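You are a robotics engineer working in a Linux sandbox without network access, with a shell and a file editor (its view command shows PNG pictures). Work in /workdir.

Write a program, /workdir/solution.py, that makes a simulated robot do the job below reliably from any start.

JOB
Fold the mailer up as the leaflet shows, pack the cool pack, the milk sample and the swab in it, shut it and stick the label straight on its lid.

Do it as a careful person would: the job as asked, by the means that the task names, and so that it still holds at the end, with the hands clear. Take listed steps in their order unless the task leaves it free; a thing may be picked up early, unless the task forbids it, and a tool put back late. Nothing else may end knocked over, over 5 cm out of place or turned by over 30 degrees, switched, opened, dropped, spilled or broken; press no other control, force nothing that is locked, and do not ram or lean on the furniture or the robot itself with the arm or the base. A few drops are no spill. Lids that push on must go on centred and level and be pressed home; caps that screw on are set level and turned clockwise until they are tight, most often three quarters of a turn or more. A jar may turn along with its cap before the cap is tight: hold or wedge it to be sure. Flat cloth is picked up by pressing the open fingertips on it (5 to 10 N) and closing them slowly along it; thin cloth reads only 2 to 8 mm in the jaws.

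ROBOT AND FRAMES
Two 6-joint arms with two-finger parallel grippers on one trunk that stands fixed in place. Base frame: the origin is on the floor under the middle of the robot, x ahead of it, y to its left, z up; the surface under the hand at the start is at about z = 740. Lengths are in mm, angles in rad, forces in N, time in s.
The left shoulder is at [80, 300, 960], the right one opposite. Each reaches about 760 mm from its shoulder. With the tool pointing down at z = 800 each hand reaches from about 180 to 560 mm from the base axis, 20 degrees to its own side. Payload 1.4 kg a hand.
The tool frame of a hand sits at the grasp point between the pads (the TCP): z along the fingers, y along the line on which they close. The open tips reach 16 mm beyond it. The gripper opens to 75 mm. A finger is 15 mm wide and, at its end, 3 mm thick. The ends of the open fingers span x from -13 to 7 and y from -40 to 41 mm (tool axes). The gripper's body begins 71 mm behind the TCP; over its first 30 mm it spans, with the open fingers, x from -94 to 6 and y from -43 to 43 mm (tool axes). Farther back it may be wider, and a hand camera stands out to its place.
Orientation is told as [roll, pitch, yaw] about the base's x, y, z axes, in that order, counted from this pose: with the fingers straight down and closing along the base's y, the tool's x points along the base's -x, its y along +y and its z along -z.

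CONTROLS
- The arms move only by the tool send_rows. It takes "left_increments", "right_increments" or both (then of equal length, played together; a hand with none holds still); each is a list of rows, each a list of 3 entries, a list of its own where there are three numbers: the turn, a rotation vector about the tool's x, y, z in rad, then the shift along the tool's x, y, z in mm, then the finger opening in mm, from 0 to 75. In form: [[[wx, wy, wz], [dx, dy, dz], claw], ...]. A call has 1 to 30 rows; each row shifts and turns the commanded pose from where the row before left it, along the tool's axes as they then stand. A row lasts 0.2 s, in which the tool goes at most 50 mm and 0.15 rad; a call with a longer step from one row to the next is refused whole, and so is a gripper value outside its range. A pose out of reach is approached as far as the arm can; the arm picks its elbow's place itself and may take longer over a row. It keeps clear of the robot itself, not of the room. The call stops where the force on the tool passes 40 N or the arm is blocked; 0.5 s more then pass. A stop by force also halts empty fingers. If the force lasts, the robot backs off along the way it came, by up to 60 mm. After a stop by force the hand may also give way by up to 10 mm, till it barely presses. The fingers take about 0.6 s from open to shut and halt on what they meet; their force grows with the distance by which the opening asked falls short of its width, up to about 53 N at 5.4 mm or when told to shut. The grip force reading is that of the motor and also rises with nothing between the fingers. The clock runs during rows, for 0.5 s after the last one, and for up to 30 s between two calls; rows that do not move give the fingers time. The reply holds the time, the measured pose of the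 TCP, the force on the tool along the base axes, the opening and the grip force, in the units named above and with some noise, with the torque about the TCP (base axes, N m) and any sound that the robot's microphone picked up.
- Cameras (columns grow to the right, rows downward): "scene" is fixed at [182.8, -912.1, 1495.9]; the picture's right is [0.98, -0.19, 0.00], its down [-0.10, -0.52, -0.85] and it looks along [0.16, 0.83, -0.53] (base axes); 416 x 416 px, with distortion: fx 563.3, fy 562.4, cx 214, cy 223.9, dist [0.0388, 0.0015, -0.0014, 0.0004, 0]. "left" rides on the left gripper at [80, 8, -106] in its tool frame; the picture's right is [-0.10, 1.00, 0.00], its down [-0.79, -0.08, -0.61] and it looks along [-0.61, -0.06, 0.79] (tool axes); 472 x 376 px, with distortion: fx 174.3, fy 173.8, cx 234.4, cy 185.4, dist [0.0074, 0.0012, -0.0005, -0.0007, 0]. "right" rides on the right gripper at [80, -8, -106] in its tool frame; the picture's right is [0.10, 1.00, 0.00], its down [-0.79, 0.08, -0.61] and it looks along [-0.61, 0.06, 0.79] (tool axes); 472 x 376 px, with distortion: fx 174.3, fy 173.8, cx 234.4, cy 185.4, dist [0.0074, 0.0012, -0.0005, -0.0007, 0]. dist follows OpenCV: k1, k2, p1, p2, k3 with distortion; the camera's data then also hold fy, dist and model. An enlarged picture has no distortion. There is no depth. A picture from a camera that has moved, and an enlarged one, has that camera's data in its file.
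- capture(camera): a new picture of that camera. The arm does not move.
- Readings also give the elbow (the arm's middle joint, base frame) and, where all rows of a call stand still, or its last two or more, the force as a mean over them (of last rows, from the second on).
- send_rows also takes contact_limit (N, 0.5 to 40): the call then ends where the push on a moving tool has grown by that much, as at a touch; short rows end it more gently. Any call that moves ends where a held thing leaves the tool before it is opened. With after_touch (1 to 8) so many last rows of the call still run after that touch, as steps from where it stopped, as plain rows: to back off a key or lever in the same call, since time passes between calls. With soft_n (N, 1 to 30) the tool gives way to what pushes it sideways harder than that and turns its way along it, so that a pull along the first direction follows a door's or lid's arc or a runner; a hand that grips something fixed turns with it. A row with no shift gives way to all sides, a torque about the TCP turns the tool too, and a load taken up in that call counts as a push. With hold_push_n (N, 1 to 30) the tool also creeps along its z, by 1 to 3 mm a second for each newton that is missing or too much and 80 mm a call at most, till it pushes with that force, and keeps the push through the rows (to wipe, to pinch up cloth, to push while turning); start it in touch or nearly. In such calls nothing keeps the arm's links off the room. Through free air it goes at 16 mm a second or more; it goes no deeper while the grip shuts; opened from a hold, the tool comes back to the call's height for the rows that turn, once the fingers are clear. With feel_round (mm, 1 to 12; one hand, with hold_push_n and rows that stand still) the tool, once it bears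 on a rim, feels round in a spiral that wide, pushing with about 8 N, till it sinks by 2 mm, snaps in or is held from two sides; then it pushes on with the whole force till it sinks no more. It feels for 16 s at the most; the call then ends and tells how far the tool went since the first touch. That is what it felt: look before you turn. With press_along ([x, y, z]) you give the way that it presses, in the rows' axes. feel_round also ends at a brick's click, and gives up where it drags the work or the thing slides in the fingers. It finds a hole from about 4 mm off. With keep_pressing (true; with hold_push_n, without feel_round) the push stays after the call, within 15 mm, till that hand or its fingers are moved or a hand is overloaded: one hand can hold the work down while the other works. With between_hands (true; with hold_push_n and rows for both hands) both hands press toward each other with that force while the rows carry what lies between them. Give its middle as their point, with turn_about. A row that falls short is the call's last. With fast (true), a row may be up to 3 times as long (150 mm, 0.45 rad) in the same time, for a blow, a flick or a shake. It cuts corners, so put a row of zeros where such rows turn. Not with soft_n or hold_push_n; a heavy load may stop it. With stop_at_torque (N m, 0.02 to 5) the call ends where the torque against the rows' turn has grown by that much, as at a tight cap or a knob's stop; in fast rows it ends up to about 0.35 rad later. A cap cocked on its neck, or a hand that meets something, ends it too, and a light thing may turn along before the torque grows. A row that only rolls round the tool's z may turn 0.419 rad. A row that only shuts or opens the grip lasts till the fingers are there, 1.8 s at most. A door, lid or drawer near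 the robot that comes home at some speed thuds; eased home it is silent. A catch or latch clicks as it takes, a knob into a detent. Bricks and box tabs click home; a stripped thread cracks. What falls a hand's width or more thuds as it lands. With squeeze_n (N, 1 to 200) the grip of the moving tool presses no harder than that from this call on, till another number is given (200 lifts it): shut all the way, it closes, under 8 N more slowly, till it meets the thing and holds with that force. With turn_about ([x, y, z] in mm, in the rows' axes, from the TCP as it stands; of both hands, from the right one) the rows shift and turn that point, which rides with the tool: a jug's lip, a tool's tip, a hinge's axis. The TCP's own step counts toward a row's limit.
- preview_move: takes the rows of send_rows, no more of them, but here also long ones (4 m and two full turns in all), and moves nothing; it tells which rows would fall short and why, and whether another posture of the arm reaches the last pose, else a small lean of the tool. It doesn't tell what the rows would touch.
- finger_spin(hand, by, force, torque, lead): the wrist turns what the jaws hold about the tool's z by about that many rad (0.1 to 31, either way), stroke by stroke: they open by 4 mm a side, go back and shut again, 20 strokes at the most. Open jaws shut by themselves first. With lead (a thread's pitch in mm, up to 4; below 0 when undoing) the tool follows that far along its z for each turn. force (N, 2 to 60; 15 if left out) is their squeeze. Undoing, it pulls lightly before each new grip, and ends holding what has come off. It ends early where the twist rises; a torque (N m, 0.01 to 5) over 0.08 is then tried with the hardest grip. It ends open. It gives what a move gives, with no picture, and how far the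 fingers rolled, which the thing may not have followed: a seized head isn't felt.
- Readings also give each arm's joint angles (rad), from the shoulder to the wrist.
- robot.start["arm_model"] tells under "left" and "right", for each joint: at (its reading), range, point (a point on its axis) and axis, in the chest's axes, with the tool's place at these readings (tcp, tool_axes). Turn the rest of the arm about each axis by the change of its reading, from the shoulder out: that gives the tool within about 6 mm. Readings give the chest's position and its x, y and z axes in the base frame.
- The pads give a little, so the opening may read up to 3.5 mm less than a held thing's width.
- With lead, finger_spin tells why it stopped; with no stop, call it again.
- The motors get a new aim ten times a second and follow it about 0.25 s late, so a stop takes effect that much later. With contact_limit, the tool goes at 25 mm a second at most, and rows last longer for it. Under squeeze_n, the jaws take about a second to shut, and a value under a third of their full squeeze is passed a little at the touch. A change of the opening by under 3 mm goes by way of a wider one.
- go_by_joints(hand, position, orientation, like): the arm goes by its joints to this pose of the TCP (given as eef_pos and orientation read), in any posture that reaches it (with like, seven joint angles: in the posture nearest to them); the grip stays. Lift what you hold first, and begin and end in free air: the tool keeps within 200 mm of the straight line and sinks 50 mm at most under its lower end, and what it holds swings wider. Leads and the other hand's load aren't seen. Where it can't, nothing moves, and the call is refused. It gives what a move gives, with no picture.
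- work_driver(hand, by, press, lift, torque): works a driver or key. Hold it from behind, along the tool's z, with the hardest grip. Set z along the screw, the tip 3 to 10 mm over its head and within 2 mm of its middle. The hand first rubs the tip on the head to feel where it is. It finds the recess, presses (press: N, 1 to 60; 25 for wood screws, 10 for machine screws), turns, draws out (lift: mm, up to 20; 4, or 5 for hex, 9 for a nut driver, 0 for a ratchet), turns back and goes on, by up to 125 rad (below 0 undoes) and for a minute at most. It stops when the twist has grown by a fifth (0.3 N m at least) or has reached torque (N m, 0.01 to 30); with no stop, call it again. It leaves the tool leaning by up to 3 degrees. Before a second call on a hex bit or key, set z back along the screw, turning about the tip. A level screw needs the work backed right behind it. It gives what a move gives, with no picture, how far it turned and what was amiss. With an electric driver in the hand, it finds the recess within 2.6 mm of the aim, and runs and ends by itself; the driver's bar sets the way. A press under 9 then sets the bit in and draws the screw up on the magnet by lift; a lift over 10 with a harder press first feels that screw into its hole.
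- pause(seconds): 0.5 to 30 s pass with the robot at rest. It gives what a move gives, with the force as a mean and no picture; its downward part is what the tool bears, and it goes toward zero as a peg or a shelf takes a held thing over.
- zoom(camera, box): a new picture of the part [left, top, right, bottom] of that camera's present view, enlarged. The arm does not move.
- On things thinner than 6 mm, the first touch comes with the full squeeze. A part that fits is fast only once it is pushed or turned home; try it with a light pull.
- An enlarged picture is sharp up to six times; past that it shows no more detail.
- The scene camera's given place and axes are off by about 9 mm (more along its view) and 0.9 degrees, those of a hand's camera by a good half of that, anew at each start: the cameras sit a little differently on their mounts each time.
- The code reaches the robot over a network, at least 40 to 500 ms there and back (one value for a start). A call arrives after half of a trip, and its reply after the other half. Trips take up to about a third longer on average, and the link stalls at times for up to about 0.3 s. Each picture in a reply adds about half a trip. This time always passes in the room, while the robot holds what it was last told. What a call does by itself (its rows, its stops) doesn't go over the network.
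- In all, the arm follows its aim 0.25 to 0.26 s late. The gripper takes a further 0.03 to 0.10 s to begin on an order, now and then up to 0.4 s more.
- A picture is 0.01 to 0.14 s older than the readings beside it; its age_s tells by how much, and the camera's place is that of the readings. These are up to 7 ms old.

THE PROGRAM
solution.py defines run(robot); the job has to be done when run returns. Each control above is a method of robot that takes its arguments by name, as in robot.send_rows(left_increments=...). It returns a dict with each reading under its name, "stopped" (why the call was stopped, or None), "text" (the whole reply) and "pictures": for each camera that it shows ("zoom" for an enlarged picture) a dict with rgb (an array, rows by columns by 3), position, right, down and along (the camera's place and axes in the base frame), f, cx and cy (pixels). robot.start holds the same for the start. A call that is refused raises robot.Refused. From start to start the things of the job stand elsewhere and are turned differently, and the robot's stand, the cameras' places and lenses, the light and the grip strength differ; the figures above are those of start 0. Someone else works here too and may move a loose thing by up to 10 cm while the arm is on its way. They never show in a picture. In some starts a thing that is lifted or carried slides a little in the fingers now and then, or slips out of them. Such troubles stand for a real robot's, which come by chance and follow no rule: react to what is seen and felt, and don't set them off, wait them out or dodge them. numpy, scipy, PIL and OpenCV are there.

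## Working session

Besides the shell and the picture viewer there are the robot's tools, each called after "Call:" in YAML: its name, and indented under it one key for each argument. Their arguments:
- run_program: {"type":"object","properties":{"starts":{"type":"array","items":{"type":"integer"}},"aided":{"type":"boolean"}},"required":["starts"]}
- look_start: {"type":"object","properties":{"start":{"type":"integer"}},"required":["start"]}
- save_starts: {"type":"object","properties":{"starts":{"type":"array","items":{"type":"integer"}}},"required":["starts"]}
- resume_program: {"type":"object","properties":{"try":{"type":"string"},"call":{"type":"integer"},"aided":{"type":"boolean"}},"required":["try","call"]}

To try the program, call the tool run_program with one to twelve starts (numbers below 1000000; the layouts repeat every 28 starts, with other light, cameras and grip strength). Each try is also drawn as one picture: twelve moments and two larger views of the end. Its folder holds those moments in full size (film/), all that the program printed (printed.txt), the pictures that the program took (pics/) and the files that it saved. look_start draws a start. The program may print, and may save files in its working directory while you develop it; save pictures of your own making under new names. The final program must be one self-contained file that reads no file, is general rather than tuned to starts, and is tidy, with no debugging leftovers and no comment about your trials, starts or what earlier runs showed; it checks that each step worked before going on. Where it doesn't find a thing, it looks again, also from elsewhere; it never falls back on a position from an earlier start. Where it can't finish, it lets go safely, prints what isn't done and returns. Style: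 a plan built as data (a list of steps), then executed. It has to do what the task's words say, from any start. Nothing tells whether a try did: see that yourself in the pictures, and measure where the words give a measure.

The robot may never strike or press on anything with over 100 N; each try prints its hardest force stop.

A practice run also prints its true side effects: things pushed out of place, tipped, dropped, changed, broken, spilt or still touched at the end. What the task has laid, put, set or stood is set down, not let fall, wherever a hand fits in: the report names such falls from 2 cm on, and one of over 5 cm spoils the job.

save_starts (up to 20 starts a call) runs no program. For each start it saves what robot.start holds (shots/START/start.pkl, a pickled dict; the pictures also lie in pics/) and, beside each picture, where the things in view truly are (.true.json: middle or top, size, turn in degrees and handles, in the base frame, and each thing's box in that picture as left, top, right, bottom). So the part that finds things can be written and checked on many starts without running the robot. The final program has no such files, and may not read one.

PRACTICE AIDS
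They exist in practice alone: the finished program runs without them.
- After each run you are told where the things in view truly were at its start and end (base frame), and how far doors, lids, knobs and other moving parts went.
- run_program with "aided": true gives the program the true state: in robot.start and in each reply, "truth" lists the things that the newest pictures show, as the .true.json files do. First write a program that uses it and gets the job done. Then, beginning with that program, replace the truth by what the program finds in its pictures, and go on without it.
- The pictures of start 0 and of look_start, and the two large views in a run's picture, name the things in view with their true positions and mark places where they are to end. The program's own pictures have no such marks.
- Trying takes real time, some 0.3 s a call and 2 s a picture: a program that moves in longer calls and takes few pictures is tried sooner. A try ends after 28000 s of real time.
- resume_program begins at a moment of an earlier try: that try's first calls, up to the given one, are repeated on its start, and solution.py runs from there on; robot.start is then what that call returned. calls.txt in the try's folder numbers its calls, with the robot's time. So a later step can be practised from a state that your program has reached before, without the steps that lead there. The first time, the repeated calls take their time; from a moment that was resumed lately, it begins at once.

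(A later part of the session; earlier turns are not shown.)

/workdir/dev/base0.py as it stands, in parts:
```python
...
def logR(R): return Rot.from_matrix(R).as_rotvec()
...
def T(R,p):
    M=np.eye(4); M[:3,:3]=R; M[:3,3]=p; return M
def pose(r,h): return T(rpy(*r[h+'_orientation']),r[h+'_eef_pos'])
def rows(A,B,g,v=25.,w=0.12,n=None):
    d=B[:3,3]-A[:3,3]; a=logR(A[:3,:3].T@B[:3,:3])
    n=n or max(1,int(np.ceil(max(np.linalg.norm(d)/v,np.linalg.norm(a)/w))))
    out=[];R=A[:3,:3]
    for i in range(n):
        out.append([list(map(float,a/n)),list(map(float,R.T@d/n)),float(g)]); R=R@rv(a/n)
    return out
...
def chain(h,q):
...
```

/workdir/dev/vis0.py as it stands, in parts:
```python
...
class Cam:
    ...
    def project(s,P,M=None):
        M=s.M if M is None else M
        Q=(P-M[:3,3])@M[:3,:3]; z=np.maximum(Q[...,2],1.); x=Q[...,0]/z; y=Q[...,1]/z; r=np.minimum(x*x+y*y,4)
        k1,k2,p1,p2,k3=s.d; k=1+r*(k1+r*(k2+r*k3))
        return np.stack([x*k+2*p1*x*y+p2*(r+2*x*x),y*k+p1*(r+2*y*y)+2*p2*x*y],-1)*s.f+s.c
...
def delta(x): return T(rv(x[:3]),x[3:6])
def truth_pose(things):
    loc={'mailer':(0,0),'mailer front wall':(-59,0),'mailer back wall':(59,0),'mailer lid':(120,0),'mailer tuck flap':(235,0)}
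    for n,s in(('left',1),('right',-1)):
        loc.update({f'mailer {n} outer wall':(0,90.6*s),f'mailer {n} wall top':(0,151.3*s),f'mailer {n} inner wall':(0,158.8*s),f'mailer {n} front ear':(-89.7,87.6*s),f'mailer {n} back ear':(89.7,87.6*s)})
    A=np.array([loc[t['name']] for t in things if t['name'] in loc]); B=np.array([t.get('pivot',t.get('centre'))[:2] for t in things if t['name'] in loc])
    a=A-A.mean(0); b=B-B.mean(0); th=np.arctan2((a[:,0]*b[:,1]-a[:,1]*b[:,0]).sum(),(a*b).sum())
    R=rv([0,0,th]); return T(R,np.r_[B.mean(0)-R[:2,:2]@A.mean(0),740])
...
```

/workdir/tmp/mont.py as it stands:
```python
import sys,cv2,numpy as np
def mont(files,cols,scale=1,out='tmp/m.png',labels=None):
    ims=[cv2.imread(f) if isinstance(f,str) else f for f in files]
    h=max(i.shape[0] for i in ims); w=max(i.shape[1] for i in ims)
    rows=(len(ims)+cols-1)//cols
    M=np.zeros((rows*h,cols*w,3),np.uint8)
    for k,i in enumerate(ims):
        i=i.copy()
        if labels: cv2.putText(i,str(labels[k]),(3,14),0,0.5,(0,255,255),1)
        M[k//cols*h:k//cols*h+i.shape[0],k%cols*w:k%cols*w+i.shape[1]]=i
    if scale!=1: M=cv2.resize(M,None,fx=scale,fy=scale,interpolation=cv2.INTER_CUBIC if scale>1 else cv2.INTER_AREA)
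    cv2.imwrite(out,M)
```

View /workdir/tmp/m1.png

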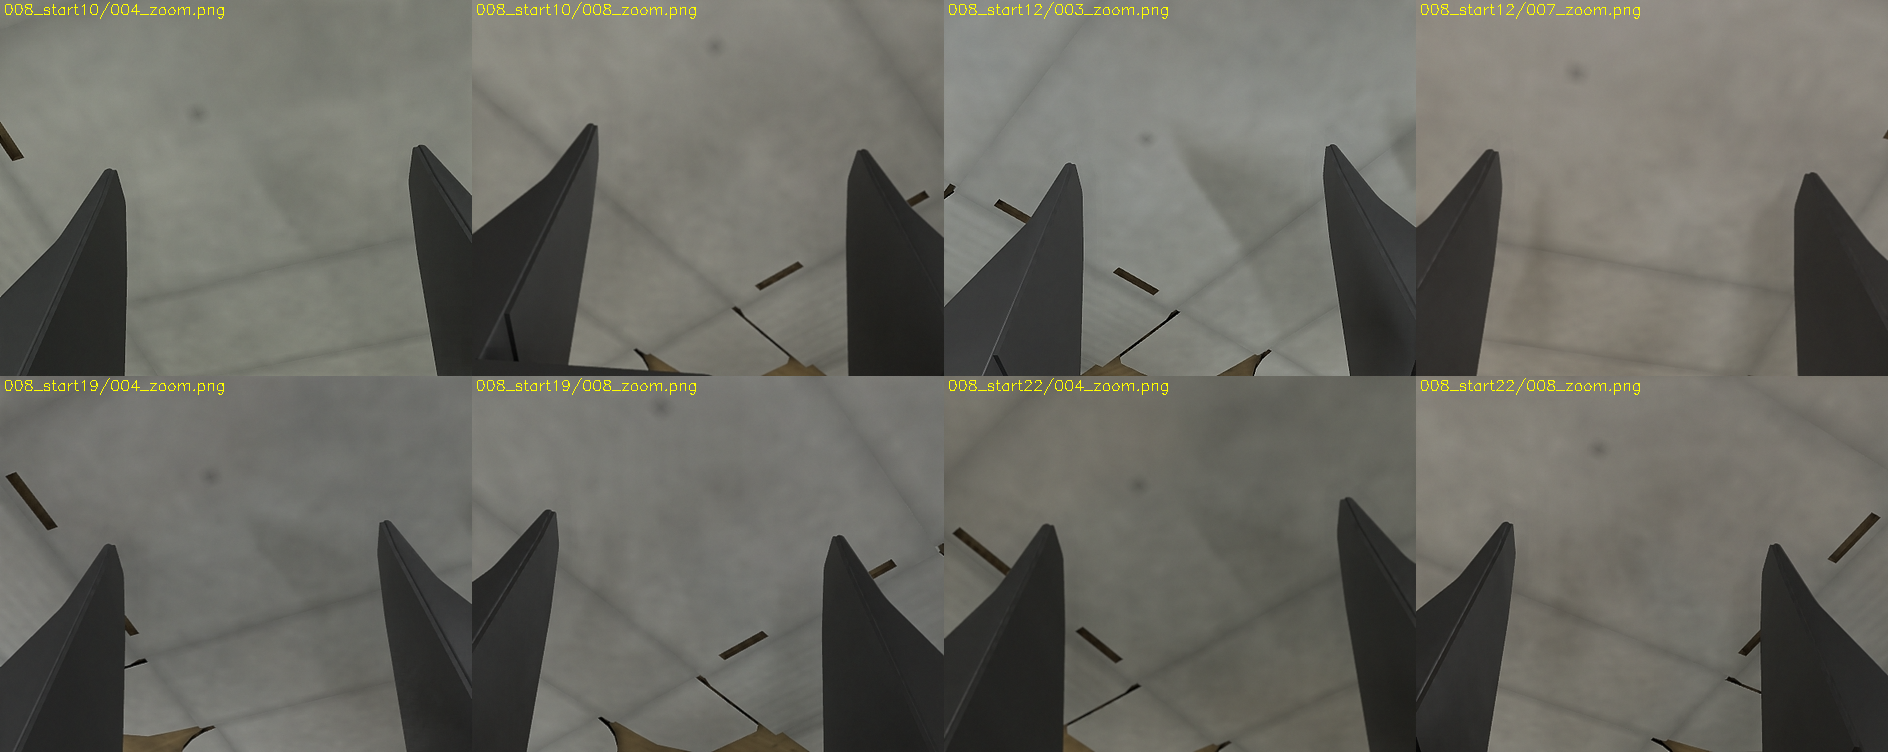

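```bash
cd /workdir; cat > dev/cal0.py <<'E'
from vis0 import *
from scipy.optimize import least_squares
def grav(h,q):
    M,P,A=chain(h,q)
    ms=[(1,(P[1]+P[2])/2,1.2),(2,(P[2]+P[3])/2,.9),(3,(P[3]+P[4])/2,.45),(4,P[4]+M[:3,2]*20,.4),(5,P[4]+M[:3,2]*90,.6)]
    return np.array([sum(((c-P[j])[0]*A[j][1]-(c-P[j])[1]*A[j][0])*9.81e-3*m for k,c,m in ms if k>=j) for j in range(6)])
def true_tool(h,q,x,g=None):
    g=grav(h,q) if g is None else g
    S=T(np.eye(3),[300,0,800])
    return S@delta(x[18:24])@np.linalg.inv(S)@chain(h,q+x[:6]+x[12:18]*g)[0]
def find_tips(p):
    g=p['rgb'].astype('f4').mean(2); g=gaussian_filter(g,.7); H,W=g.shape; out=[]
    card=np.median(g[:60])
    m=(g<card*.68).astype('u1'); m=cv2.morphologyEx(m,cv2.MORPH_OPEN,np.ones((5,5),'u1'))
    n,lab,st,_=cv2.connectedComponentsWithStats(m)
    for lo,hi in((0,W//2),(W//2,W)):
        l=lab[:,lo:hi]; k=np.bincount(l[l>0]).argmax(); ys,xs=np.nonzero(l==k); y0=ys.min(); x0=xs[ys<y0+5].mean()+lo
        out.append((x0,y0-.5))
    return np.array(out)
SIG=np.r_[[.05]*6,[.007]*3,[4,4,8],[.001,.002,.003,.008,.005,.001],[.005]*3,[8]*3]
MEAN=np.zeros(24); MEAN[13]=.001; MEAN[15]=.011
TIP=np.array([4.,38.7,15.5])
def calibrate(h,L,X,zp,w,tip=TIP,tw=.7):
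    G=[grav(h,l[0]) for l in L]; zc=Cam(zp); uv=find_tips(zp)
    P=np.array([tip*[1,-1,1],tip])+np.array([[0,-1,0],[0,1,0]])*(w-75)/2
    def res(y):
        x=MEAN+y*SIG; o=[]; Xc=X@delta(x[6:12])
        for l,g in zip(L,G):
            E=np.linalg.inv(l[2])@true_tool(h,l[0],x,g)@Xc
            o.append(np.r_[logR(E[:3,:3])/.003,E[:3,3]/.9])
        return np.r_[np.ravel(o),y,((zc.project(P,Xc)-uv)/tw).ravel()]
    f=least_squares(res,np.zeros(24),loss='soft_l1')
    x=MEAN+f.x*SIG
    return x,X@delta(x[6:12]),f,zc,uv
E
cat > tmp/e.py <<'E'
import sys,pickle,json; sys.path.insert(0,'/workdir/dev'); sys.path.insert(0,'tmp')
from cal0 import *
np.set_printoptions(precision=2,suppress=True,linewidth=200)
D=pickle.load(open('tmp/cal.pkl','rb')); out={}
for (s,h),L in D.items():
    B,st,log=pickle.load(open(f'runs/008_start{s}/log.pkl','rb'))
    _,p,r=[l for l in log if l[0]==h][0]; zp=p['pictures']['zoom']
    x,Xc,f,zc,uv=calibrate(h,L,L[0][1],zp,75,tw=1000)
    d=np.c_[(uv-zc.c)/zc.f,[1,1]]@Xc[:3,:3].T
    P=Xc[:3,3]+d*((15.5-Xc[2,3])/d[:,2])[:,None]
    x,Xc,f2,zc,uv=calibrate(h,L,L[0][1],zp,75)
    print(s,h[0],P.mean(0),np.diff(P,axis=0),round(f.cost,1),round(f2.cost,1),np.degrees(x[6:9]),x[9:12],np.degrees(x[18:21]),x[21:],np.degrees(x[12:18]))
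    out[s,h]=(x,Xc)
pickle.dump(out,open('dev/calib.pkl','wb'))
E
python3 tmp/e.py
```

```text
10 r [ 5.44 -0.08 15.5 ] [[-0.5  79.69  0.  ]] 57.0 72.0 [-0.38 -0.02 -0.26] [-4.83  5.31 -7.94] [-0.91 -0.17  0.04] [  4.89  -2.51 -10.16] [-0.    0.07 -0.11  0.92  0.1  -0.  ]
10 l [ 4.56  1.19 15.5 ] [[-0.37 79.91  0.  ]] 47.6 61.8 [-0.1  -0.16 -0.2 ] [-6.01 -2.43 10.94] [ 0.39 -0.65 -0.04] [ 3.59  3.13 -5.86] [-0.    0.03 -0.15  0.83  0.6  -0.  ]
22 r [ 4.16  0.06 15.5 ] [[ 0.01 79.14  0.  ]] 53.5 59.8 [-0.22  0.18  0.06] [ 2.94 -0.94 -8.02] [-0.67 -0.79  0.01] [-2.27 -5.86 -4.78] [ 0.    0.05 -0.08  0.75  0.17  0.  ]
22 l [ 4.  -0.9 15.5] [[ 0.31 82.84 -0.  ]] 71.2 96.6 [-0.67 -0.6   0.22] [-2.79  2.93  5.83] [ 0.73 -0.65 -0.02] [ 0.69  3.17 -3.63] [ 0.    0.05 -0.07  0.86  0.08  0.  ]
12 r [ 4.48 -0.1  15.5 ] [[ 0.26 79.2   0.  ]] 39.0 48.5 [0.28 0.31 0.46] [-0.25 -2.87 16.76] [-0.33 -0.37 -0.02] [-4.02 -2.26 -4.51] [ 0.    0.04 -0.06  0.65  0.52  0.  ]
12 l [ 4.22  1.55 15.5 ] [[-0.57 80.1   0.  ]] 50.3 62.1 [-0.3  -0.26 -0.48] [ -4.37   0.42 -15.19] [ 0.6  -1.49 -0.  ] [-1.56  2.09  2.01] [-0.    0.04 -0.    0.56  0.22 -0.  ]
19 r [ 4.71  0.67 15.5 ] [[-0.31 79.55  0.  ]] 34.8 46.0 [ 0.22  0.11 -0.37] [3.74 2.17 1.9 ] [-0.34 -0.59 -0.04] [-9.95 -0.71 -1.1 ] [-0.    0.06 -0.09  0.53  0.08  0.  ]
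19 l [ 5.39 -0.49 15.5 ] [[-0.04 79.51 -0.  ]] 57.7 70.5 [ 0.24 -0.41 -0.1 ] [-1.81  1.07 -4.46] [ 0.24 -1.23  0.01] [-4.89  3.3   0.12] [-0.    0.04  0.04  0.56  0.56 -0.  ]
```

```bash
cd /workdir; sed -i 's/TIP=np.array(\[4.,38.7,15.5\])/TIP=np.array([4.6,39.75,15.5])/' dev/cal0.py; python3 tmp/e.py >/dev/null; cat > dev/x0.py <<'E'
from cal0 import *
import pickle,os
np.set_printoptions(precision=1,suppress=True,linewidth=200)
def unit(v): v=np.array(v,float); return v/np.linalg.norm(v)
def ori(yaw,lu=0,lv=0):
    """yaw in deg; body leans toward +u by lu deg and +v by lv deg"""
    up=unit([np.tan(np.radians(lu)),np.tan(np.radians(lv)),1]); ax=np.cross([0,0,1],up); s=np.linalg.norm(ax)
    return (rv(ax/s*np.arcsin(s)) if s>1e-9 else np.eye(3))@rpy(0,0,np.radians(yaw))
SHORT=lambda n:''.join(w[0] for w in n.split()[1:]) if n!='mailer lid' else 'lid'
class X:
    def __init__(s,robot,start,state=None):
        s.robot=robot; s.r=robot.start; s.f=open('log.txt','w'); s.n=0; s.hist={}
        C=pickle.load(open('/workdir/dev/calib.pkl','rb')); s.cal={h:C[start,h] for h in SIDE}
        if state:
            d=pickle.load(open(state[0]+'/hist.pkl','rb')); s.cmd,s.g,s.B=d[state[1]]; s.n=state[1]
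        else:
            s.cmd={h:pose(s.r,h) for h in SIDE}; s.g={h:75 for h in SIDE}; s.B=truth_pose(s.r['truth'])
        s.tr=robot.start['truth']
    def log(s,*a): print(*a,file=s.f,flush=True)
    def call(s,name,**k):
        r=getattr(s.robot,name)(**k); s.n+=1; s.tr=r.get('truth',s.tr)
        if 'time' in r: s.r=r
        return r
    def keep(s):
        s.hist[s.n]=({h:m.copy() for h,m in s.cmd.items()},dict(s.g),s.B.copy()); pickle.dump(s.hist,open('hist.pkl','wb'))
    def true(s,h,M): return true_tool(h,ik(h,M)[0],s.cal[h][0])
    def toread(s,h,M):
        A=M.copy()
        for i in range(3):
            q,m=ik(h,A)
            if q is None or m<0: raise Exception(f'unreachable {h} {M[:3,3]} {q} {m}')
            A=M@np.linalg.inv(s.true(h,A))@A
        return A
    def tip(s,h,cmd=False): return np.linalg.inv(s.B)@s.true(h,s.cmd[h] if cmd else pose(s.r,h))@T(np.eye(3),[0,0,16])
    def angles(s):
        m=[t for t in s.tr if t['name']=='mailer']
        o=' '.join(f"{SHORT(t['name'])}={t['now']:.0f}" for t in s.tr if 'now' in t and abs(t['now'])>.5)
        if m: o=f"M{(np.linalg.inv(s.B)@np.r_[m[0]['centre'],1])[:3].round()} y{(m[0]['yaw']+90-np.degrees(np.arctan2(s.B[1,0],s.B[0,0]))):.0f} t{m[0]['tilt']} "+o
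        return o
    def move(s,tag='',v=40,w=.14,still=0,opt={},**W):
        """W: hand -> list of (p, R or None, grip or None), tip frame in mailer frame"""
        R={h:[] for h in W}; N=max(len(x) for x in W.values()); cur={h:s.tip(h,True) for h in W}
        for i in range(N):
            seg={}; n=1
            for h,L in W.items():
                p,O,g=(tuple(L[min(i,len(L)-1)])+(None,None))[:3]
                A=cur[h]; Bq=T(A[:3,:3] if O is None else O,A[:3,3] if p is None else p); a=logR(A[:3,:3].T@Bq[:3,:3]); seg[h]=(A,Bq,a,s.g[h],s.g[h] if g is None else g)
                n=max(n,int(np.ceil(max(np.linalg.norm(Bq[:3,3]-A[:3,3])/v,np.linalg.norm(a)/w)-1e-6)))
            for h,(A,Bq,a,g0,g1) in seg.items():
                for k in range(1,n+1):
                    t=k/n; M=s.toread(h,s.B@T(A[:3,:3]@rv(a*t),A[:3,3]*(1-t)+Bq[:3,3]*t)@T(np.eye(3),[0,0,-16]))
                    R[h]+=rows(s.cmd[h],M,g0+(g1-g0)*t,n=1); s.cmd[h]=M
                cur[h]=Bq; s.g[h]=g1
        for h in R: R[h]+=[[[0,0,0],[0,0,0],s.g[h]]]*still
        n=len(R[h])
        for i in range(0,n,30):
            r=s.call('send_rows',**{h+'_increments':R[h][i:i+30] for h in R},**opt)
            extra=[l for l in r['text'].split('\n') if not l.startswith(('left','right','time','chest'))]
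            if extra: s.log('   !!',extra)
            if r['stopped']:
                for h in R: s.cmd[h]=pose(r,h)
                break
        s.keep()
        s.log(s.n,tag,*[f"{h[0]}{s.tip(h)[:3,3]} e{(s.tip(h)-s.tip(h,True))[:3,3]} F{np.round(s.B[:3,:3].T@r[h+'_ft_force'])} g{r[h+'_gripper_width']}" for h in W],'|',s.angles())
        return r
    def pic(s,c,box=None):
        r=s.call('capture',camera=c) if box is None else s.call('zoom',camera=c,box=box); s.keep()
        s.log(s.n,'pic',c,s.angles()); return list(r['pictures'].values())[0]
    def scene(s,P=(0,0,40),w=380):
        sc=pickle.load(open(f"/workdir/shots/{s.start}/start.pkl",'rb'))['pictures']['scene']; c=Cam(sc); Q=(s.B@np.r_[P,1])[:3]; u,v=c.project(Q); k=w/2*sc['f']/((Q-sc['position'])@sc['along'])
        u=np.clip(u,k,415-k); v=np.clip(v,k,415-k)
        return s.pic('scene',[int(u-k),int(v-k),int(u+k),int(v+k)])
def begin(robot,start,state=None):
    x=X(robot,start,state); x.start=start; return x
E
cat > solution.py <<'E'
import sys; sys.path.insert(0,'/workdir/dev')
from x0 import *
def run(robot):
    x=begin(robot,10)
    OL=ori(-30,10,35); OR=ori(90,-15,-15)
    x.move('pre',left=[([35,50,60],OL,0)],right=[([-130,-50,60],OR,0)])
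    x.move('hold',v=8,left=[([35,50,10],),([35,50,0],)])
    x.move('hold',v=8,left=[([35,50,-4],)])
    x.move('hold',v=8,left=[([35,50,-8],)])
    x.move('down',v=8,right=[([-130,-50,4],)])
    for z in [2,0,-2,-4,-1]: x.move('down',v=8,right=[([-130,-50,z],)])
    x.pic('right')
    x.move('in',v=2,right=[([-120,-50,-1],)])
    x.move('in',v=2,right=[([-118,-50,0],)])
    x.move('up',v=2,right=[([-118,-50,4],)])
    x.move('up',v=2,right=[([-117,-50,10],)])
    x.move('up',v=2,right=[([-113,-50,20],)])
    x.scene()
    for a in [45,70,90]:
        x.move('arc',v=5,right=[([-59-50*np.cos(np.radians(a))-4*np.sin(np.radians(a)),-50,50*np.sin(np.radians(a))-2],)])
    x.scene()
    x.move('back',v=8,right=[([-110,-50,45],)])
    x.call('pause',seconds=3); x.log(x.angles())
    x.scene()
E
cat > tmp/v.py <<'E'
import sys,glob,os; sys.path.insert(0,'/workdir/tmp')
from mont import *
d=sorted(glob.glob('/workdir/runs/*'))[-1] if len(sys.argv)<2 or sys.argv[1]=='-' else glob.glob('/workdir/runs/'+sys.argv[1])[0]
print(d)
if os.path.exists(d+'/log.txt'): print(open(d+'/log.txt').read())
f=[x for x in sorted(glob.glob(d+'/pics/*.png')) if not os.path.basename(x).startswith('000')]
if len(sys.argv)>2: f=eval('f['+sys.argv[2]+']')
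if f: mont(f[-12:],4 if len(f)>6 else 3 if len(f)>4 else 2,1,'/workdir/tmp/m1.png',[os.path.basename(x) for x in f[-12:]])
E
```

```text
(no output)
```

Call:
run_program:
  starts: [10]
  aided: true

```text
start 10: the program ran to its end; ended at 38 s after 24 calls; force stops 0; side effects: none; picture: runs/009_start10/film.png
truly, at the start (base frame, mm): mailer middle [320.0, -18.0, 741.0], turned -105.0 degrees; cool pack middle [420.0, 240.0, 750.0], turned 73.0 degrees; mailer inside top [324.0, -19.0, 743.0], turned -105.0 degrees; milk sample middle [519.0, 135.0, 757.0], turned -55.0 degrees; swab middle [599.0, 239.0, 748.0], turned -113.0 degrees; label middle [535.0, -385.0, 815.0], turned -75.0 degrees; mailer right outer wall middle [289.0, -135.0, 741.0], turned to -0.0 degrees (shut 90.0, open 0.0); mailer right wall top middle [280.0, -168.0, 741.0], turned to 0.0 degrees (shut 90.0, open 0.0); mailer right back ear middle [376.0, -150.0, 741.0], turned to 0.0 degrees (shut 90.0, open 0.0); mailer right inner wall middle [271.0, -200.0, 741.0], turned to 0.0 degrees (shut 90.0, open 0.0); mailer right front ear middle [206.0, -105.0, 741.0], turned to -0.0 degrees (shut 90.0, open 0.0); mailer back wall middle [407.0, -41.0, 741.0], turned to -0.0 degrees (shut 90.0, open 0.0); mailer front wall middle [234.0, 5.0, 741.0], turned to 0.0 degrees (shut 90.0, open 0.0); mailer right lid wing middle [466.0, -163.0, 741.0], turned to 0.0 degrees (shut 90.0, open 0.0); mailer left front ear middle [264.0, 115.0, 741.0], turned to -0.0 degrees (shut 90.0, open 0.0); mailer lid middle [492.0, -64.0, 741.0], turned to -0.0 degrees (shut 90.0, open 0.0)
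truly, at the end (base frame, mm): mailer middle [320.0, -18.0, 741.0], turned -105.0 degrees; cool pack middle [420.0, 240.0, 750.0], turned 73.0 degrees; mailer inside top [324.0, -19.0, 743.0], turned -105.0 degrees; milk sample middle [519.0, 135.0, 757.0], turned -55.0 degrees; swab middle [599.0, 239.0, 748.0], turned -113.0 degrees; label middle [535.0, -385.0, 815.0], turned -75.0 degrees; mailer left outer wall middle [351.0, 100.0, 741.0], turned to -0.0 degrees (shut 90.0, open 0.0); mailer left back ear middle [435.0, 69.0, 741.0], turned to 0.0 degrees (shut 90.0, open 0.0); mailer left wall top middle [360.0, 132.0, 741.0], turned to 0.0 degrees (shut 90.0, open 0.0); mailer back wall middle [407.0, -41.0, 741.0], turned to -0.0 degrees (shut 90.0, open 0.0); mailer left inner wall middle [369.0, 164.0, 741.0], turned to 0.0 degrees (shut 90.0, open 0.0); mailer left front ear middle [264.0, 115.0, 741.0], turned to -0.0 degrees (shut 90.0, open 0.0); mailer front wall middle [234.0, 5.0, 741.0], turned to 0.0 degrees (shut 90.0, open 0.0); mailer right front ear middle [206.0, -105.0, 741.0], turned to -0.0 degrees (shut 90.0, open 0.0); mailer left lid wing middle [519.0, 35.0, 741.0], turned to 0.0 degrees (shut 90.0, open 0.0); mailer right outer wall middle [289.0, -135.0, 741.0], turned to -0.0 degrees (shut 90.0, open 0.0)
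truly, parts that move: mailer right outer wall turns from 90 (shut) to 0 (open) degrees: -0 at the start, -0 to -0 on the way, -0 at the end; mailer right wall top turns from 90 (shut) to 0 (open) degrees: 0 at the start, 0 to 0 on the way, 0 at the end; mailer right back ear turns from 90 (shut) to 0 (open) degrees: 0 at the start, 0 to 0 on the way, 0 at the end; mailer right inner wall turns from 90 (shut) to 0 (open) degrees: 0 at the start, 0 to 0 on the way, 0 at the end; mailer right front ear turns from 90 (shut) to 0 (open) degrees: -0 at the start, -0 to -0 on the way, -0 at the end; mailer back wall turns from 90 (shut) to 0 (open) degrees: -0 at the start, -0 to -0 on the way, -0 at the end; mailer front wall turns from 90 (shut) to 0 (open) degrees: 0 at the start, 0 to 0 on the way, 0 at the end; mailer right lid wing turns from 90 (shut) to 0 (open) degrees: 0 at the start, 0 to 0 on the way, 0 at the end
```

```bash
cd /workdir; python3 tmp/v.py
```

```text
/workdir/runs/009_start10
1 pre l[22.3 61.8 81.1] e[-12.7  11.8  21.1] F[-5.  1.  1.] g8.0 r[-111.1  -54.2   79.1] e[18.9 -4.2 19.1] F[0. 3. 0.] g7.5 | M[ 0. -0.  1.] y-0 t0 
2 hold l[22.8 66.  20.7] e[-12.2  16.   20.7] F[-4.  1.  2.] g0.0 | M[ 0. -0.  1.] y-0 t0 
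3 hold l[22.9 65.8 17.4] e[-12.1  15.8  21.4] F[-1.  0.  1.] g0.0 | M[ 0. -0.  1.] y-0 t0 
4 hold l[22.8 66.1 13.7] e[-12.2  16.1  21.7] F[-0. -0.  1.] g0.0 | M[ 0. -0.  1.] y-0 t0 
5 down r[-110.9  -54.6   74.7] e[19.1 -4.6 70.7] F[ 0. -0.  4.] g0.0 | M[ 0. -0.  1.] y-0 t0 
6 down r[-111.1  -54.9   73. ] e[18.9 -4.9 71. ] F[-1.  0.  1.] g0.0 | M[ 0. -0.  1.] y-0 t0 
7 down r[-111.1  -55.4   70.8] e[18.9 -5.4 70.8] F[ 0. -1.  1.] g0.0 | M[ 0. -0.  1.] y-0 t0 
8 down r[-110.8  -55.8   68.9] e[19.2 -5.8 70.9] F[-0. -4.  1.] g0.0 | M[ 0. -0.  1.] y-0 t0 
9 down r[-111.   -55.1   68.2] e[19.  -5.1 72.2] F[ 0. -1.  2.] g0.0 | M[ 0. -0.  1.] y-0 t0 
10 down r[-111.   -55.7   70.2] e[19.  -5.7 71.2] F[ 1.  1. -2.] g0.0 | M[ 0. -0.  1.] y-0 t0 
11 pic right M[ 0. -0.  1.] y-0 t0 
12 in r[-101.   -57.9   70.3] e[19.  -7.9 71.3] F[-0.  3.  0.] g0.0 | M[ 0. -0.  1.] y-0 t0 
13 in r[-98.8 -57.7  71. ] e[19.2 -7.7 71. ] F[-1.  2. -1.] g0.0 | M[ 0. -0.  1.] y-0 t0 
14 up r[-98.5 -57.2  75.1] e[19.5 -7.2 71.1] F[ 0.  0. -2.] g0.0 | M[ 0. -0.  1.] y-0 t0 
15 up r[-97.2 -57.2  80.1] e[19.8 -7.2 70.1] F[-1. -1. -2.] g0.0 | M[ 0. -0.  1.] y-0 t0 
16 up r[-93.1 -57.9  90.3] e[19.9 -7.9 70.3] F[-1.  1. -1.] g0.0 | M[ 0. -0.  1.] y-0 t0 
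17 pic scene M[ 0. -0.  1.] y-0 t0 
18 arc r[-76.3 -61.2 103.4] e[ 20.9 -11.2  70. ] F[-1.  1. -2.] g0.0 | M[ 0. -0.  1.] y-0 t0 
19 arc r[-58.1 -63.7 113.1] e[ 21.8 -13.7  68.1] F[-2. -0. -1.] g0.0 | M[ 0. -0.  1.] y-0 t0 
20 arc r[-42.2 -67.3 116. ] e[ 20.8 -17.3  68. ] F[-1. -2. -0.] g0.0 | M[ 0. -0.  1.] y-0 t0 
21 pic scene M[ 0. -0.  1.] y-0 t0 
22 back r[-89.1 -57.8 115.6] e[20.9 -7.8 70.6] F[2. 2. 1.] g0.0 | M[ 0. -0.  1.] y-0 t0 
M[ 0. -0.  1.] y-0 t0 
24 pic scene M[ 0. -0.  1.] y-0 t0 
```

View /workdir/tmp/m1.png

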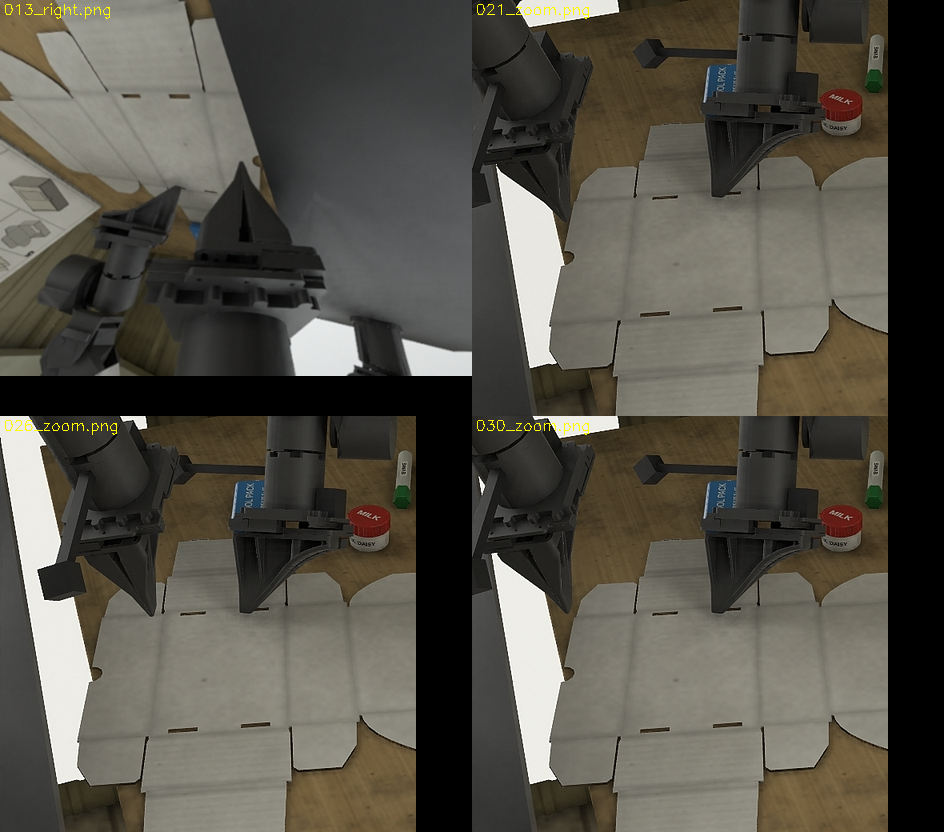

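```bash
cd /workdir; cat > solution.py <<'E'
import sys; sys.path.insert(0,'/workdir/dev')
from x0 import *
def run(robot):
    x=begin(robot,10)
    OL=ori(-30,10,35); OR=ori(90,-15,-15)
    def pv(h,M,n=10):
        return robot.preview_move(**{h+'_increments':rows(x.cmd[h],M,0,n=n)})['text']
    x.log(pv('right',x.B@T(OR,[-130,-50,76])))
    x.log(pv('left',x.B@T(OL,[35,50,76])))
    x.B=np.eye(4)
    x.move('p',left=[([280,420,940],rpy(0,0,0),0)])
    for yaw,z in [(0,760),(90,760),(90,850),(45,760)]:
        x.move('p',right=[([330,-50,z],ori(yaw),0)])
        M=x.cmd['right'].copy(); M[0,3]-=250
        t=time.time(); x.log(yaw,z,pv('right',M,25),time.time()-t)
    x.move('p',right=[([330,-200,800],ori(45),0)])
    x.move('p',left=[([330,100,800],ori(-45),0)])
    M=x.cmd['right'].copy(); M[1,3]+=250
    x.log(pv('right',M,25))
    r=robot.send_rows(right_increments=rows(x.cmd['right'],M,0,n=25)); x.log(r['text'])
    robot.capture(camera='scene')
E
```

```text
(no output)
```

Call:
run_program:
  starts: [10]
  aided: true

```text
start 10: the program ran to its end; ended at 22 s after 16 calls; force stops 0; side effects: none; picture: runs/010_start10/film.png
truly, at the start (base frame, mm): mailer middle [320.0, -18.0, 741.0], turned -105.0 degrees; cool pack middle [420.0, 240.0, 750.0], turned 73.0 degrees; mailer inside top [324.0, -19.0, 743.0], turned -105.0 degrees; milk sample middle [519.0, 135.0, 757.0], turned -55.0 degrees; swab middle [599.0, 239.0, 748.0], turned -113.0 degrees; label middle [535.0, -385.0, 815.0], turned -75.0 degrees; mailer right outer wall middle [289.0, -135.0, 741.0], turned to -0.0 degrees (shut 90.0, open 0.0); mailer right wall top middle [280.0, -168.0, 741.0], turned to 0.0 degrees (shut 90.0, open 0.0); mailer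 right back ear middle [376.0, -150.0, 741.0], turned to 0.0 degrees (shut 90.0, open 0.0); mailer right inner wall middle [271.0, -200.0, 741.0], turned to 0.0 degrees (shut 90.0, open 0.0); mailer right front ear middle [206.0, -105.0, 741.0], turned to -0.0 degrees (shut 90.0, open 0.0); mailer back wall middle [407.0, -41.0, 741.0], turned to -0.0 degrees (shut 90.0, open 0.0); mailer front wall middle [234.0, 5.0, 741.0], turned to 0.0 degrees (shut 90.0, open 0.0); mailer right lid wing middle [466.0, -163.0, 741.0], turned to 0.0 degrees (shut 90.0, open 0.0); mailer left front ear middle [264.0, 115.0, 741.0], turned to -0.0 degrees (shut 90.0, open 0.0); mailer lid middle [492.0, -64.0, 741.0], turned to -0.0 degrees (shut 90.0, open 0.0)
truly, at the end (base frame, mm): mailer middle [320.0, -18.0, 741.0], turned -105.0 degrees; cool pack middle [420.0, 240.0, 750.0], turned 73.0 degrees; mailer inside top [324.0, -19.0, 743.0], turned -105.0 degrees; milk sample middle [519.0, 135.0, 757.0], turned -55.0 degrees; swab middle [599.0, 239.0, 748.0], turned -113.0 degrees; label middle [535.0, -385.0, 815.0], turned -75.0 degrees; mailer left outer wall middle [351.0, 100.0, 741.0], turned to -0.0 degrees (shut 90.0, open 0.0); mailer left wall top middle [360.0, 132.0, 741.0], turned to 0.0 degrees (shut 90.0, open 0.0); mailer right outer wall middle [289.0, -135.0, 741.0], turned to -0.0 degrees (shut 90.0, open 0.0); mailer right back ear middle [376.0, -150.0, 741.0], turned to 0.0 degrees (shut 90.0, open 0.0); mailer right wall top middle [280.0, -168.0, 741.0], turned to 0.0 degrees (shut 90.0, open 0.0); mailer left front ear middle [264.0, 115.0, 741.0], turned to -0.0 degrees (shut 90.0, open 0.0); mailer left inner wall middle [369.0, 164.0, 741.0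], turned to 0.0 degrees (shut 90.0, open 0.0); mailer right inner wall middle [271.0, -200.0, 741.0], turned to 0.0 degrees (shut 90.0, open 0.0); mailer left back ear middle [435.0, 69.0, 741.0], turned to 0.0 degrees (shut 90.0, open 0.0); mailer back wall middle [407.0, -41.0, 741.0], turned to -0.0 degrees (shut 90.0, open 0.0)
truly, parts that move: mailer right outer wall turns from 90 (shut) to 0 (open) degrees: -0 at the start, -0 to -0 on the way, -0 at the end; mailer right wall top turns from 90 (shut) to 0 (open) degrees: 0 at the start, 0 to 0 on the way, 0 at the end; mailer right back ear turns from 90 (shut) to 0 (open) degrees: 0 at the start, 0 to 0 on the way, 0 at the end; mailer right inner wall turns from 90 (shut) to 0 (open) degrees: 0 at the start, 0 to 0 on the way, 0 at the end; mailer right front ear turns from 90 (shut) to 0 (open) degrees: -0 at the start, -0 to -0 on the way, -0 at the end; mailer back wall turns from 90 (shut) to 0 (open) degrees: -0 at the start, -0 to -0 on the way, -0 at the end; mailer front wall turns from 90 (shut) to 0 (open) degrees: 0 at the start, 0 to 0 on the way, 0 at the end; mailer right lid wing turns from 90 (shut) to 0 (open) degrees: 0 at the start, 0 to 0 on the way, 0 at the end
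```

```bash
cd /workdir; python3 tmp/v.py
```

```text
/workdir/runs/010_start10
right hand would fall short: row 8, 9, 10 (row 8: the arm would meet the robot's body; short by 7.0 mm and 0.035 rad; no clear posture reaches the last pose from here)
every row is in reach
1 p l[279.3 417.  941.2] e[-0.7 -3.   1.2] F[-4. -1. -1.] g0.0 | M[320. -18. 741.] y-15 t0 
2 p r[330.1 -48.1 759.8] e[ 0.1  1.9 -0.2] F[-4. -3.  1.] g0.0 | M[320. -18. 741.] y-15 t0 
0 760 right hand would fall short: row 16, 17, 18, 19, 20, 21, 22, 23, 24, 25 (row 16: the arm would meet the robot's body; short by 4.0 mm and 0.0 rad; no clear posture reaches the last pose from here) 1.097731113433838
3 p r[330.1 -49.9 760.5] e[0.1 0.1 0.5] F[ 3.  3. -2.] g0.0 | M[320. -18. 741.] y-15 t0 
90 760 right hand would fall short: row 13, 14, 15, 16, 17, 18, 19, 20, 21, 22, 23, 24, 25 (row 13: the arm would meet the robot's body; short by 9.0 mm and 0.0 rad; no clear posture reaches the last pose from here) 1.0778937339782715
4 p r[328.8 -48.9 848.2] e[-1.2  1.1 -1.8] F[ 3.  2. -1.] g0.0 | M[320. -18. 741.] y-15 t0 
90 850 right hand would fall short: row 17, 18, 19, 20, 21, 22, 23, 24, 25 (row 17: the arm would meet the robot's body; short by 9.0 mm and 0.0 rad; no clear posture reaches the last pose from here) 1.4395122528076172
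5 p r[330.4 -49.6 761.6] e[0.4 0.4 1.6] F[-1. -0.  1.] g0.0 | M[320. -18. 741.] y-15 t0 
45 760 right hand would fall short: row 14, 15, 16, 17, 18, 19, 20, 21, 22, 23, 24, 25 (row 14: the arm would meet the robot's body; short by 7.0 mm and 0.0 rad; no clear posture reaches the last pose from here) 1.1308486461639404
6 p r[ 330.5 -198.8  799.2] e[ 0.5  1.2 -0.8] F[ 5.  2. -3.] g0.0 | M[320. -18. 741.] y-15 t0 
7 p l[331.6 101.2 800.4] e[1.6 1.2 0.4] F[-5.  4.  0.] g0.0 | M[320. -18. 741.] y-15 t0 
right hand would fall short: row 8, 9, 10, 11, 12, 13, 14, 15, 16, 17, 18, 19, 20, 21, 22, 23, 24, 25 (row 8: the arm would meet the other arm; short by 4.0 mm and 0.0 rad; no clear posture reaches the last pose from here; it does with the tool turned by [0.0, -0.524, 0.0] rad about the base axes)
time: 21.4
left_eef_pos: [331.4, 97.9, 817.6]
left_orientation: [-0.003, -0.012, -0.797]
left_ft_force: [-2.8, 1.1, 0.4]
left_moment: [0.0, 0.02, 0.0]
left_gripper_width: 0.0
left_grasp_force: 40.2
left_joint angles: [0.656, 0.559, 0.0, 1.772, 0.799, 1.566, -0.141]
left_elbow: [186.4, 201.8, 1184.3]
right_eef_pos: [329.2, -121.8, 817.5]
right_orientation: [-0.007, -0.012, 0.777]
right_ft_force: [-2.7, -2.3, -0.2]
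right_moment: [0.0, -0.01, 0.03]
right_gripper_width: 0.0
right_grasp_force: 39.0
right_joint angles: [0.609, 0.506, 0.0, 1.857, 0.764, 1.576, -0.166]
right_elbow: [180.8, -214.2, 1190.1]
right hand out of reach, approached as far as the arm can: row 8 (row 8: the arm would meet the other arm; short by 4.0 mm and 0.0 rad)
right joints allow a turn about the tool's z of: [2.269, 0.0]
chest position: [0.0, -0.1, 960.0]
chest axes: [[1.0, 0.0, 0.0], [0.0, 1.0, 0.0], [0.0, 0.0, 1.0]]
```

View /workdir/tmp/m1.png

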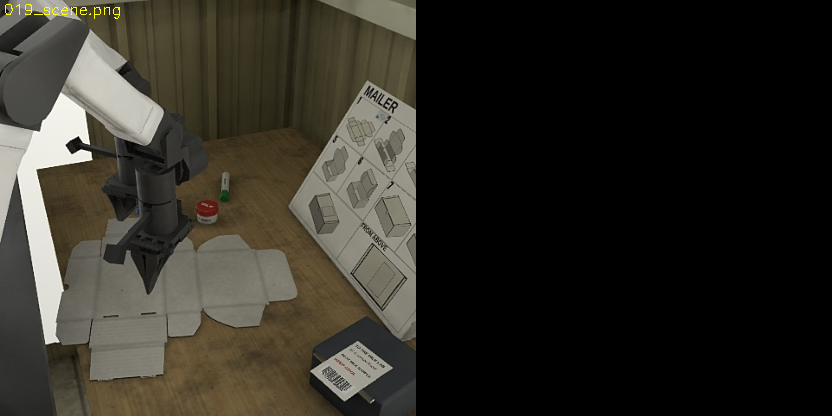

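```bash
cd /workdir; python3 - <<'E'
s=open('dev/x0.py').read()
s=s.replace("if not l.startswith(('left','right','time','chest'))]","if not l.startswith(('left_','right_','time','chest','left joints','right joints'))]")
s=s.replace("            if r['stopped']:\n","            if 'out of reach' in r['text']: raise Exception('short '+tag)\n            if r['stopped']:\n")
open('dev/x0.py','w').write(s)
E
cat > solution.py <<'E'
import sys; sys.path.insert(0,'/workdir/dev')
from x0 import *
def run(robot):
    x=begin(robot,22)
    OL=ori(-30,10,35); OR=ori(45,0,-20)
    x.move('pre',left=[([35,60,60],OL,0)],right=[([-130,-50,60],OR,0)])
    x.move('hold',v=8,left=[([35,60,10],),([35,60,0],)])
    x.move('hold',v=8,left=[([35,60,-4],)])
    x.move('hold',v=8,left=[([35,60,-8],)])
    x.move('down',v=8,right=[([-132,-50,4],ori(80,0,-5))])
    for z in [2,0,-2,-4,-1]: x.move('down',v=8,right=[([-132,-50,z],)])
    x.pic('right')
    x.move('in',v=2,right=[([-120,-50,-1],)])
    x.move('in',v=2,right=[([-118,-50,0],)])
    x.move('up',v=2,right=[([-118,-50,4],)])
    x.move('up',v=2,right=[([-117,-50,10],)])
    x.move('up',v=2,right=[([-113,-50,20],)])
    x.scene()
    for a in [45,70,90]:
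        x.move('arc',v=5,right=[([-59-50*np.cos(np.radians(a))-4*np.sin(np.radians(a)),-50,50*np.sin(np.radians(a))-2],)])
    x.scene()
    x.move('back',v=8,right=[([-110,-50,45],)])
    x.call('pause',seconds=3); x.log(x.angles())
    x.scene()
E
```

```text
(no output)
```

Call:
run_program:
  starts: [22]
  aided: true

```text
start 22: the program ran to its end; ended at 32 s after 24 calls; force stops 0; side effects: ms box is still touched; picture: runs/011_start22/film.png
truly, at the start (base frame, mm): mailer middle [349.0, -43.0, 741.0], turned -87.0 degrees; cool pack middle [464.0, 271.0, 750.0], turned -148.0 degrees; mailer inside top [353.0, -42.0, 743.0], turned -87.0 degrees; milk sample middle [408.0, 379.0, 757.0], turned -151.0 degrees; swab middle [607.0, 174.0, 748.0], turned -168.0 degrees; label middle [401.0, -408.0, 815.0], turned -126.0 degrees; mailer left inner wall middle [339.0, 146.0, 741.0], turned to 0.0 degrees (shut 90.0, open 0.0); mailer front wall middle [260.0, -47.0, 741.0], turned to -0.0 degrees (shut 90.0, open 0.0); mailer left wall top middle [341.0, 113.0, 741.0], turned to 0.0 degrees (shut 90.0, open 0.0); mailer right front ear middle [267.0, -161.0, 741.0], turned to -0.0 degrees (shut 90.0, open 0.0); mailer left outer wall middle [343.0, 79.0, 741.0], turned to -0.0 degrees (shut 90.0, open 0.0); mailer left front ear middle [255.0, 66.0, 741.0], turned to -0.0 degrees (shut 90.0, open 0.0); mailer left back ear middle [431.0, 76.0, 741.0], turned to 0.0 degrees (shut 90.0, open 0.0); mailer right outer wall middle [355.0, -164.0, 741.0], turned to -0.0 degrees (shut 90.0, open 0.0); mailer right wall top middle [357.0, -198.0, 741.0], turned to 0.0 degrees (shut 90.0, open 0.0); mailer back wall middle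 [439.0, -38.0, 741.0], turned to -0.0 degrees (shut 90.0, open 0.0)
truly, at the end (base frame, mm): mailer middle [349.0, -46.0, 741.0], turned -87.0 degrees; cool pack middle [464.0, 271.0, 750.0], turned -148.0 degrees; mailer inside top [353.0, -46.0, 743.0], turned -87.0 degrees; milk sample middle [408.0, 379.0, 757.0], turned -151.0 degrees; swab middle [607.0, 174.0, 748.0], turned -168.0 degrees; label middle [401.0, -408.0, 815.0], turned -126.0 degrees; mailer left outer wall middle [342.0, 75.0, 741.0], turned to 0.0 degrees (shut 90.0, open 0.0); mailer left back ear middle [430.0, 73.0, 742.0], turned to 0.0 degrees (shut 90.0, open 0.0); mailer front wall middle [260.0, -51.0, 742.0], turned to 0.0 degrees (shut 90.0, open 0.0); mailer back wall middle [438.0, -41.0, 741.0], turned to 0.0 degrees (shut 90.0, open 0.0); mailer right front ear middle [268.0, -165.0, 742.0], turned to -0.0 degrees (shut 90.0, open 0.0); mailer left wall top middle [340.0, 109.0, 742.0], turned to -0.0 degrees (shut 90.0, open 0.0); mailer left inner wall middle [338.0, 142.0, 742.0], turned to -0.0 degrees (shut 90.0, open 0.0); mailer left front ear middle [254.0, 62.0, 742.0], turned to 0.0 degrees (shut 90.0, open 0.0); mailer right outer wall middle [356.0, -167.0, 742.0], turned to 0.0 degrees (shut 90.0, open 0.0); mailer left lid wing middle [521.0, 67.0, 742.0], turned to 0.0 degrees (shut 90.0, open 0.0)
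truly, parts that move: mailer left inner wall turns from 90 (shut) to 0 (open) degrees: 0 at the start, 0 to 0 on the way, -0 at the end; mailer front wall turns from 90 (shut) to 0 (open) degrees: -0 at the start, -0 to -0 on the way, 0 at the end; mailer left wall top turns from 90 (shut) to 0 (open) degrees: 0 at the start, 0 to 0 on the way, -0 at the end; mailer right front ear turns from 90 (shut) to 0 (open) degrees: -0 at the start, -0 to -0 on the way, -0 at the end; mailer left outer wall turns from 90 (shut) to 0 (open) degrees: -0 at the start, -0 to -0 on the way, 0 at the end; mailer left front ear turns from 90 (shut) to 0 (open) degrees: -0 at the start, -0 to -0 on the way, 0 at the end; mailer left back ear turns from 90 (shut) to 0 (open) degrees: 0 at the start, 0 to 0 on the way, 0 at the end; mailer right outer wall turns from 90 (shut) to 0 (open) degrees: -0 at the start, -0 to 0.1 on the way, 0 at the end
```

```bash
cd /workdir; python3 tmp/v.py
```

```text
/workdir/runs/011_start22
1 pre l[34.9 61.6 59. ] e[-0.1  1.6 -1. ] F[-5.  2.  1.] g0.0 r[-130.7  -47.5   60.3] e[-0.7  2.5  0.3] F[-4. -2.  1.] g0.0 | M[-0. -0.  1.] y-0 t0 
2 hold l[34.4 59.9  3.5] e[-0.6 -0.1  3.5] F[-3.  2.  5.] g0.0 | M[-0. -0.  1.] y-0 t0 
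3 hold l[34.  59.4  2.8] e[-1.  -0.6  6.8] F[-2.  4. 10.] g0.0 | M[-0. -0.  1.] y-0 t0 
4 hold l[33.2 57.9  2. ] e[-1.8 -2.1 10. ] F[ 1.  4. 11.] g0.0 | M[-0. -2.  1.] y-0 t0 
5 down r[-132.1  -49.5    3.5] e[-0.1  0.5 -0.5] F[-1. -4.  2.] g0.0 | M[-0. -2.  1.] y-0 t0 
6 down r[-131.9  -49.2    1.8] e[ 0.1  0.8 -0.2] F[ 0. -1.  3.] g0.0 | M[-0. -2.  1.] y-0 t0 
7 down r[-132.3  -49.1    0.2] e[-0.3  0.9  0.2] F[0. 1. 1.] g0.0 | M[-0. -2.  1.] y-0 t0 
8 down r[-132.6  -48.7   -1.5] e[-0.6  1.3  0.5] F[ 1. -1.  1.] g0.0 | M[-0. -2.  1.] y-0 t0 
9 down r[-132.9  -48.8   -3.8] e[-0.9  1.2  0.2] F[-0. -1.  3.] g0.0 | M[-0. -2.  1.] y-0 t0 
10 down r[-132.6  -49.6   -1. ] e[-0.6  0.4 -0. ] F[ 0.  1. -3.] g0.0 | M[-0. -2.  1.] y-0 t0 
11 pic right M[-0. -2.  1.] y-0 t0 
12 in r[-124.1  -51.7   -0.7] e[-4.1 -1.7  0.3] F[-4. -2.  1.] g0.0 | M[-0. -2.  1.] y-0 t0 
13 in r[-123.1  -52.     0.1] e[-5.1 -2.   0.1] F[-2. -0. -1.] g0.0 | M[-0. -3.  1.] y-0 t0 
14 up r[-120.4  -50.     3.5] e[-2.4 -0.  -0.5] F[ 0.  0. -2.] g0.0 | M[-0. -3.  1.] y-0 t0 
15 up r[-118.2  -48.8    9.9] e[-1.2  1.2 -0.1] F[ 1.  0. -2.] g0.0 | M[-0. -3.  1.] y-0 t0 
16 up r[-113.5  -48.8   19.5] e[-0.5  1.2 -0.5] F[-0.  0. -2.] g0.0 | M[-0. -3.  1.] y-0 t0 
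17 pic scene M[-0. -3.  1.] y-0 t0 
18 arc r[-98.1 -49.   32.2] e[-0.9  1.  -1.2] F[-1. -2. -1.] g0.0 | M[-0. -3.  1.] y-0 t0 
19 arc r[-79.2 -50.1  44.5] e[ 0.7 -0.1 -0.5] F[-2. -1.  1.] g0.0 | M[-0. -3.  1.] y-0 t0 
20 arc r[-62.9 -49.6  48.2] e[0.1 0.4 0.2] F[-2. -1.  1.] g0.0 | M[-0. -3.  1.] y-0 t0 
21 pic scene M[-0. -3.  1.] y-0 t0 
22 back r[-109.5  -50.    44. ] e[ 0.5  0.  -1. ] F[ 2.  2. -1.] g0.0 | M[-0. -3.  1.] y-0 t0 
M[-0. -3.  1.] y-0 t0 
24 pic scene M[-0. -3.  1.] y-0 t0 
```

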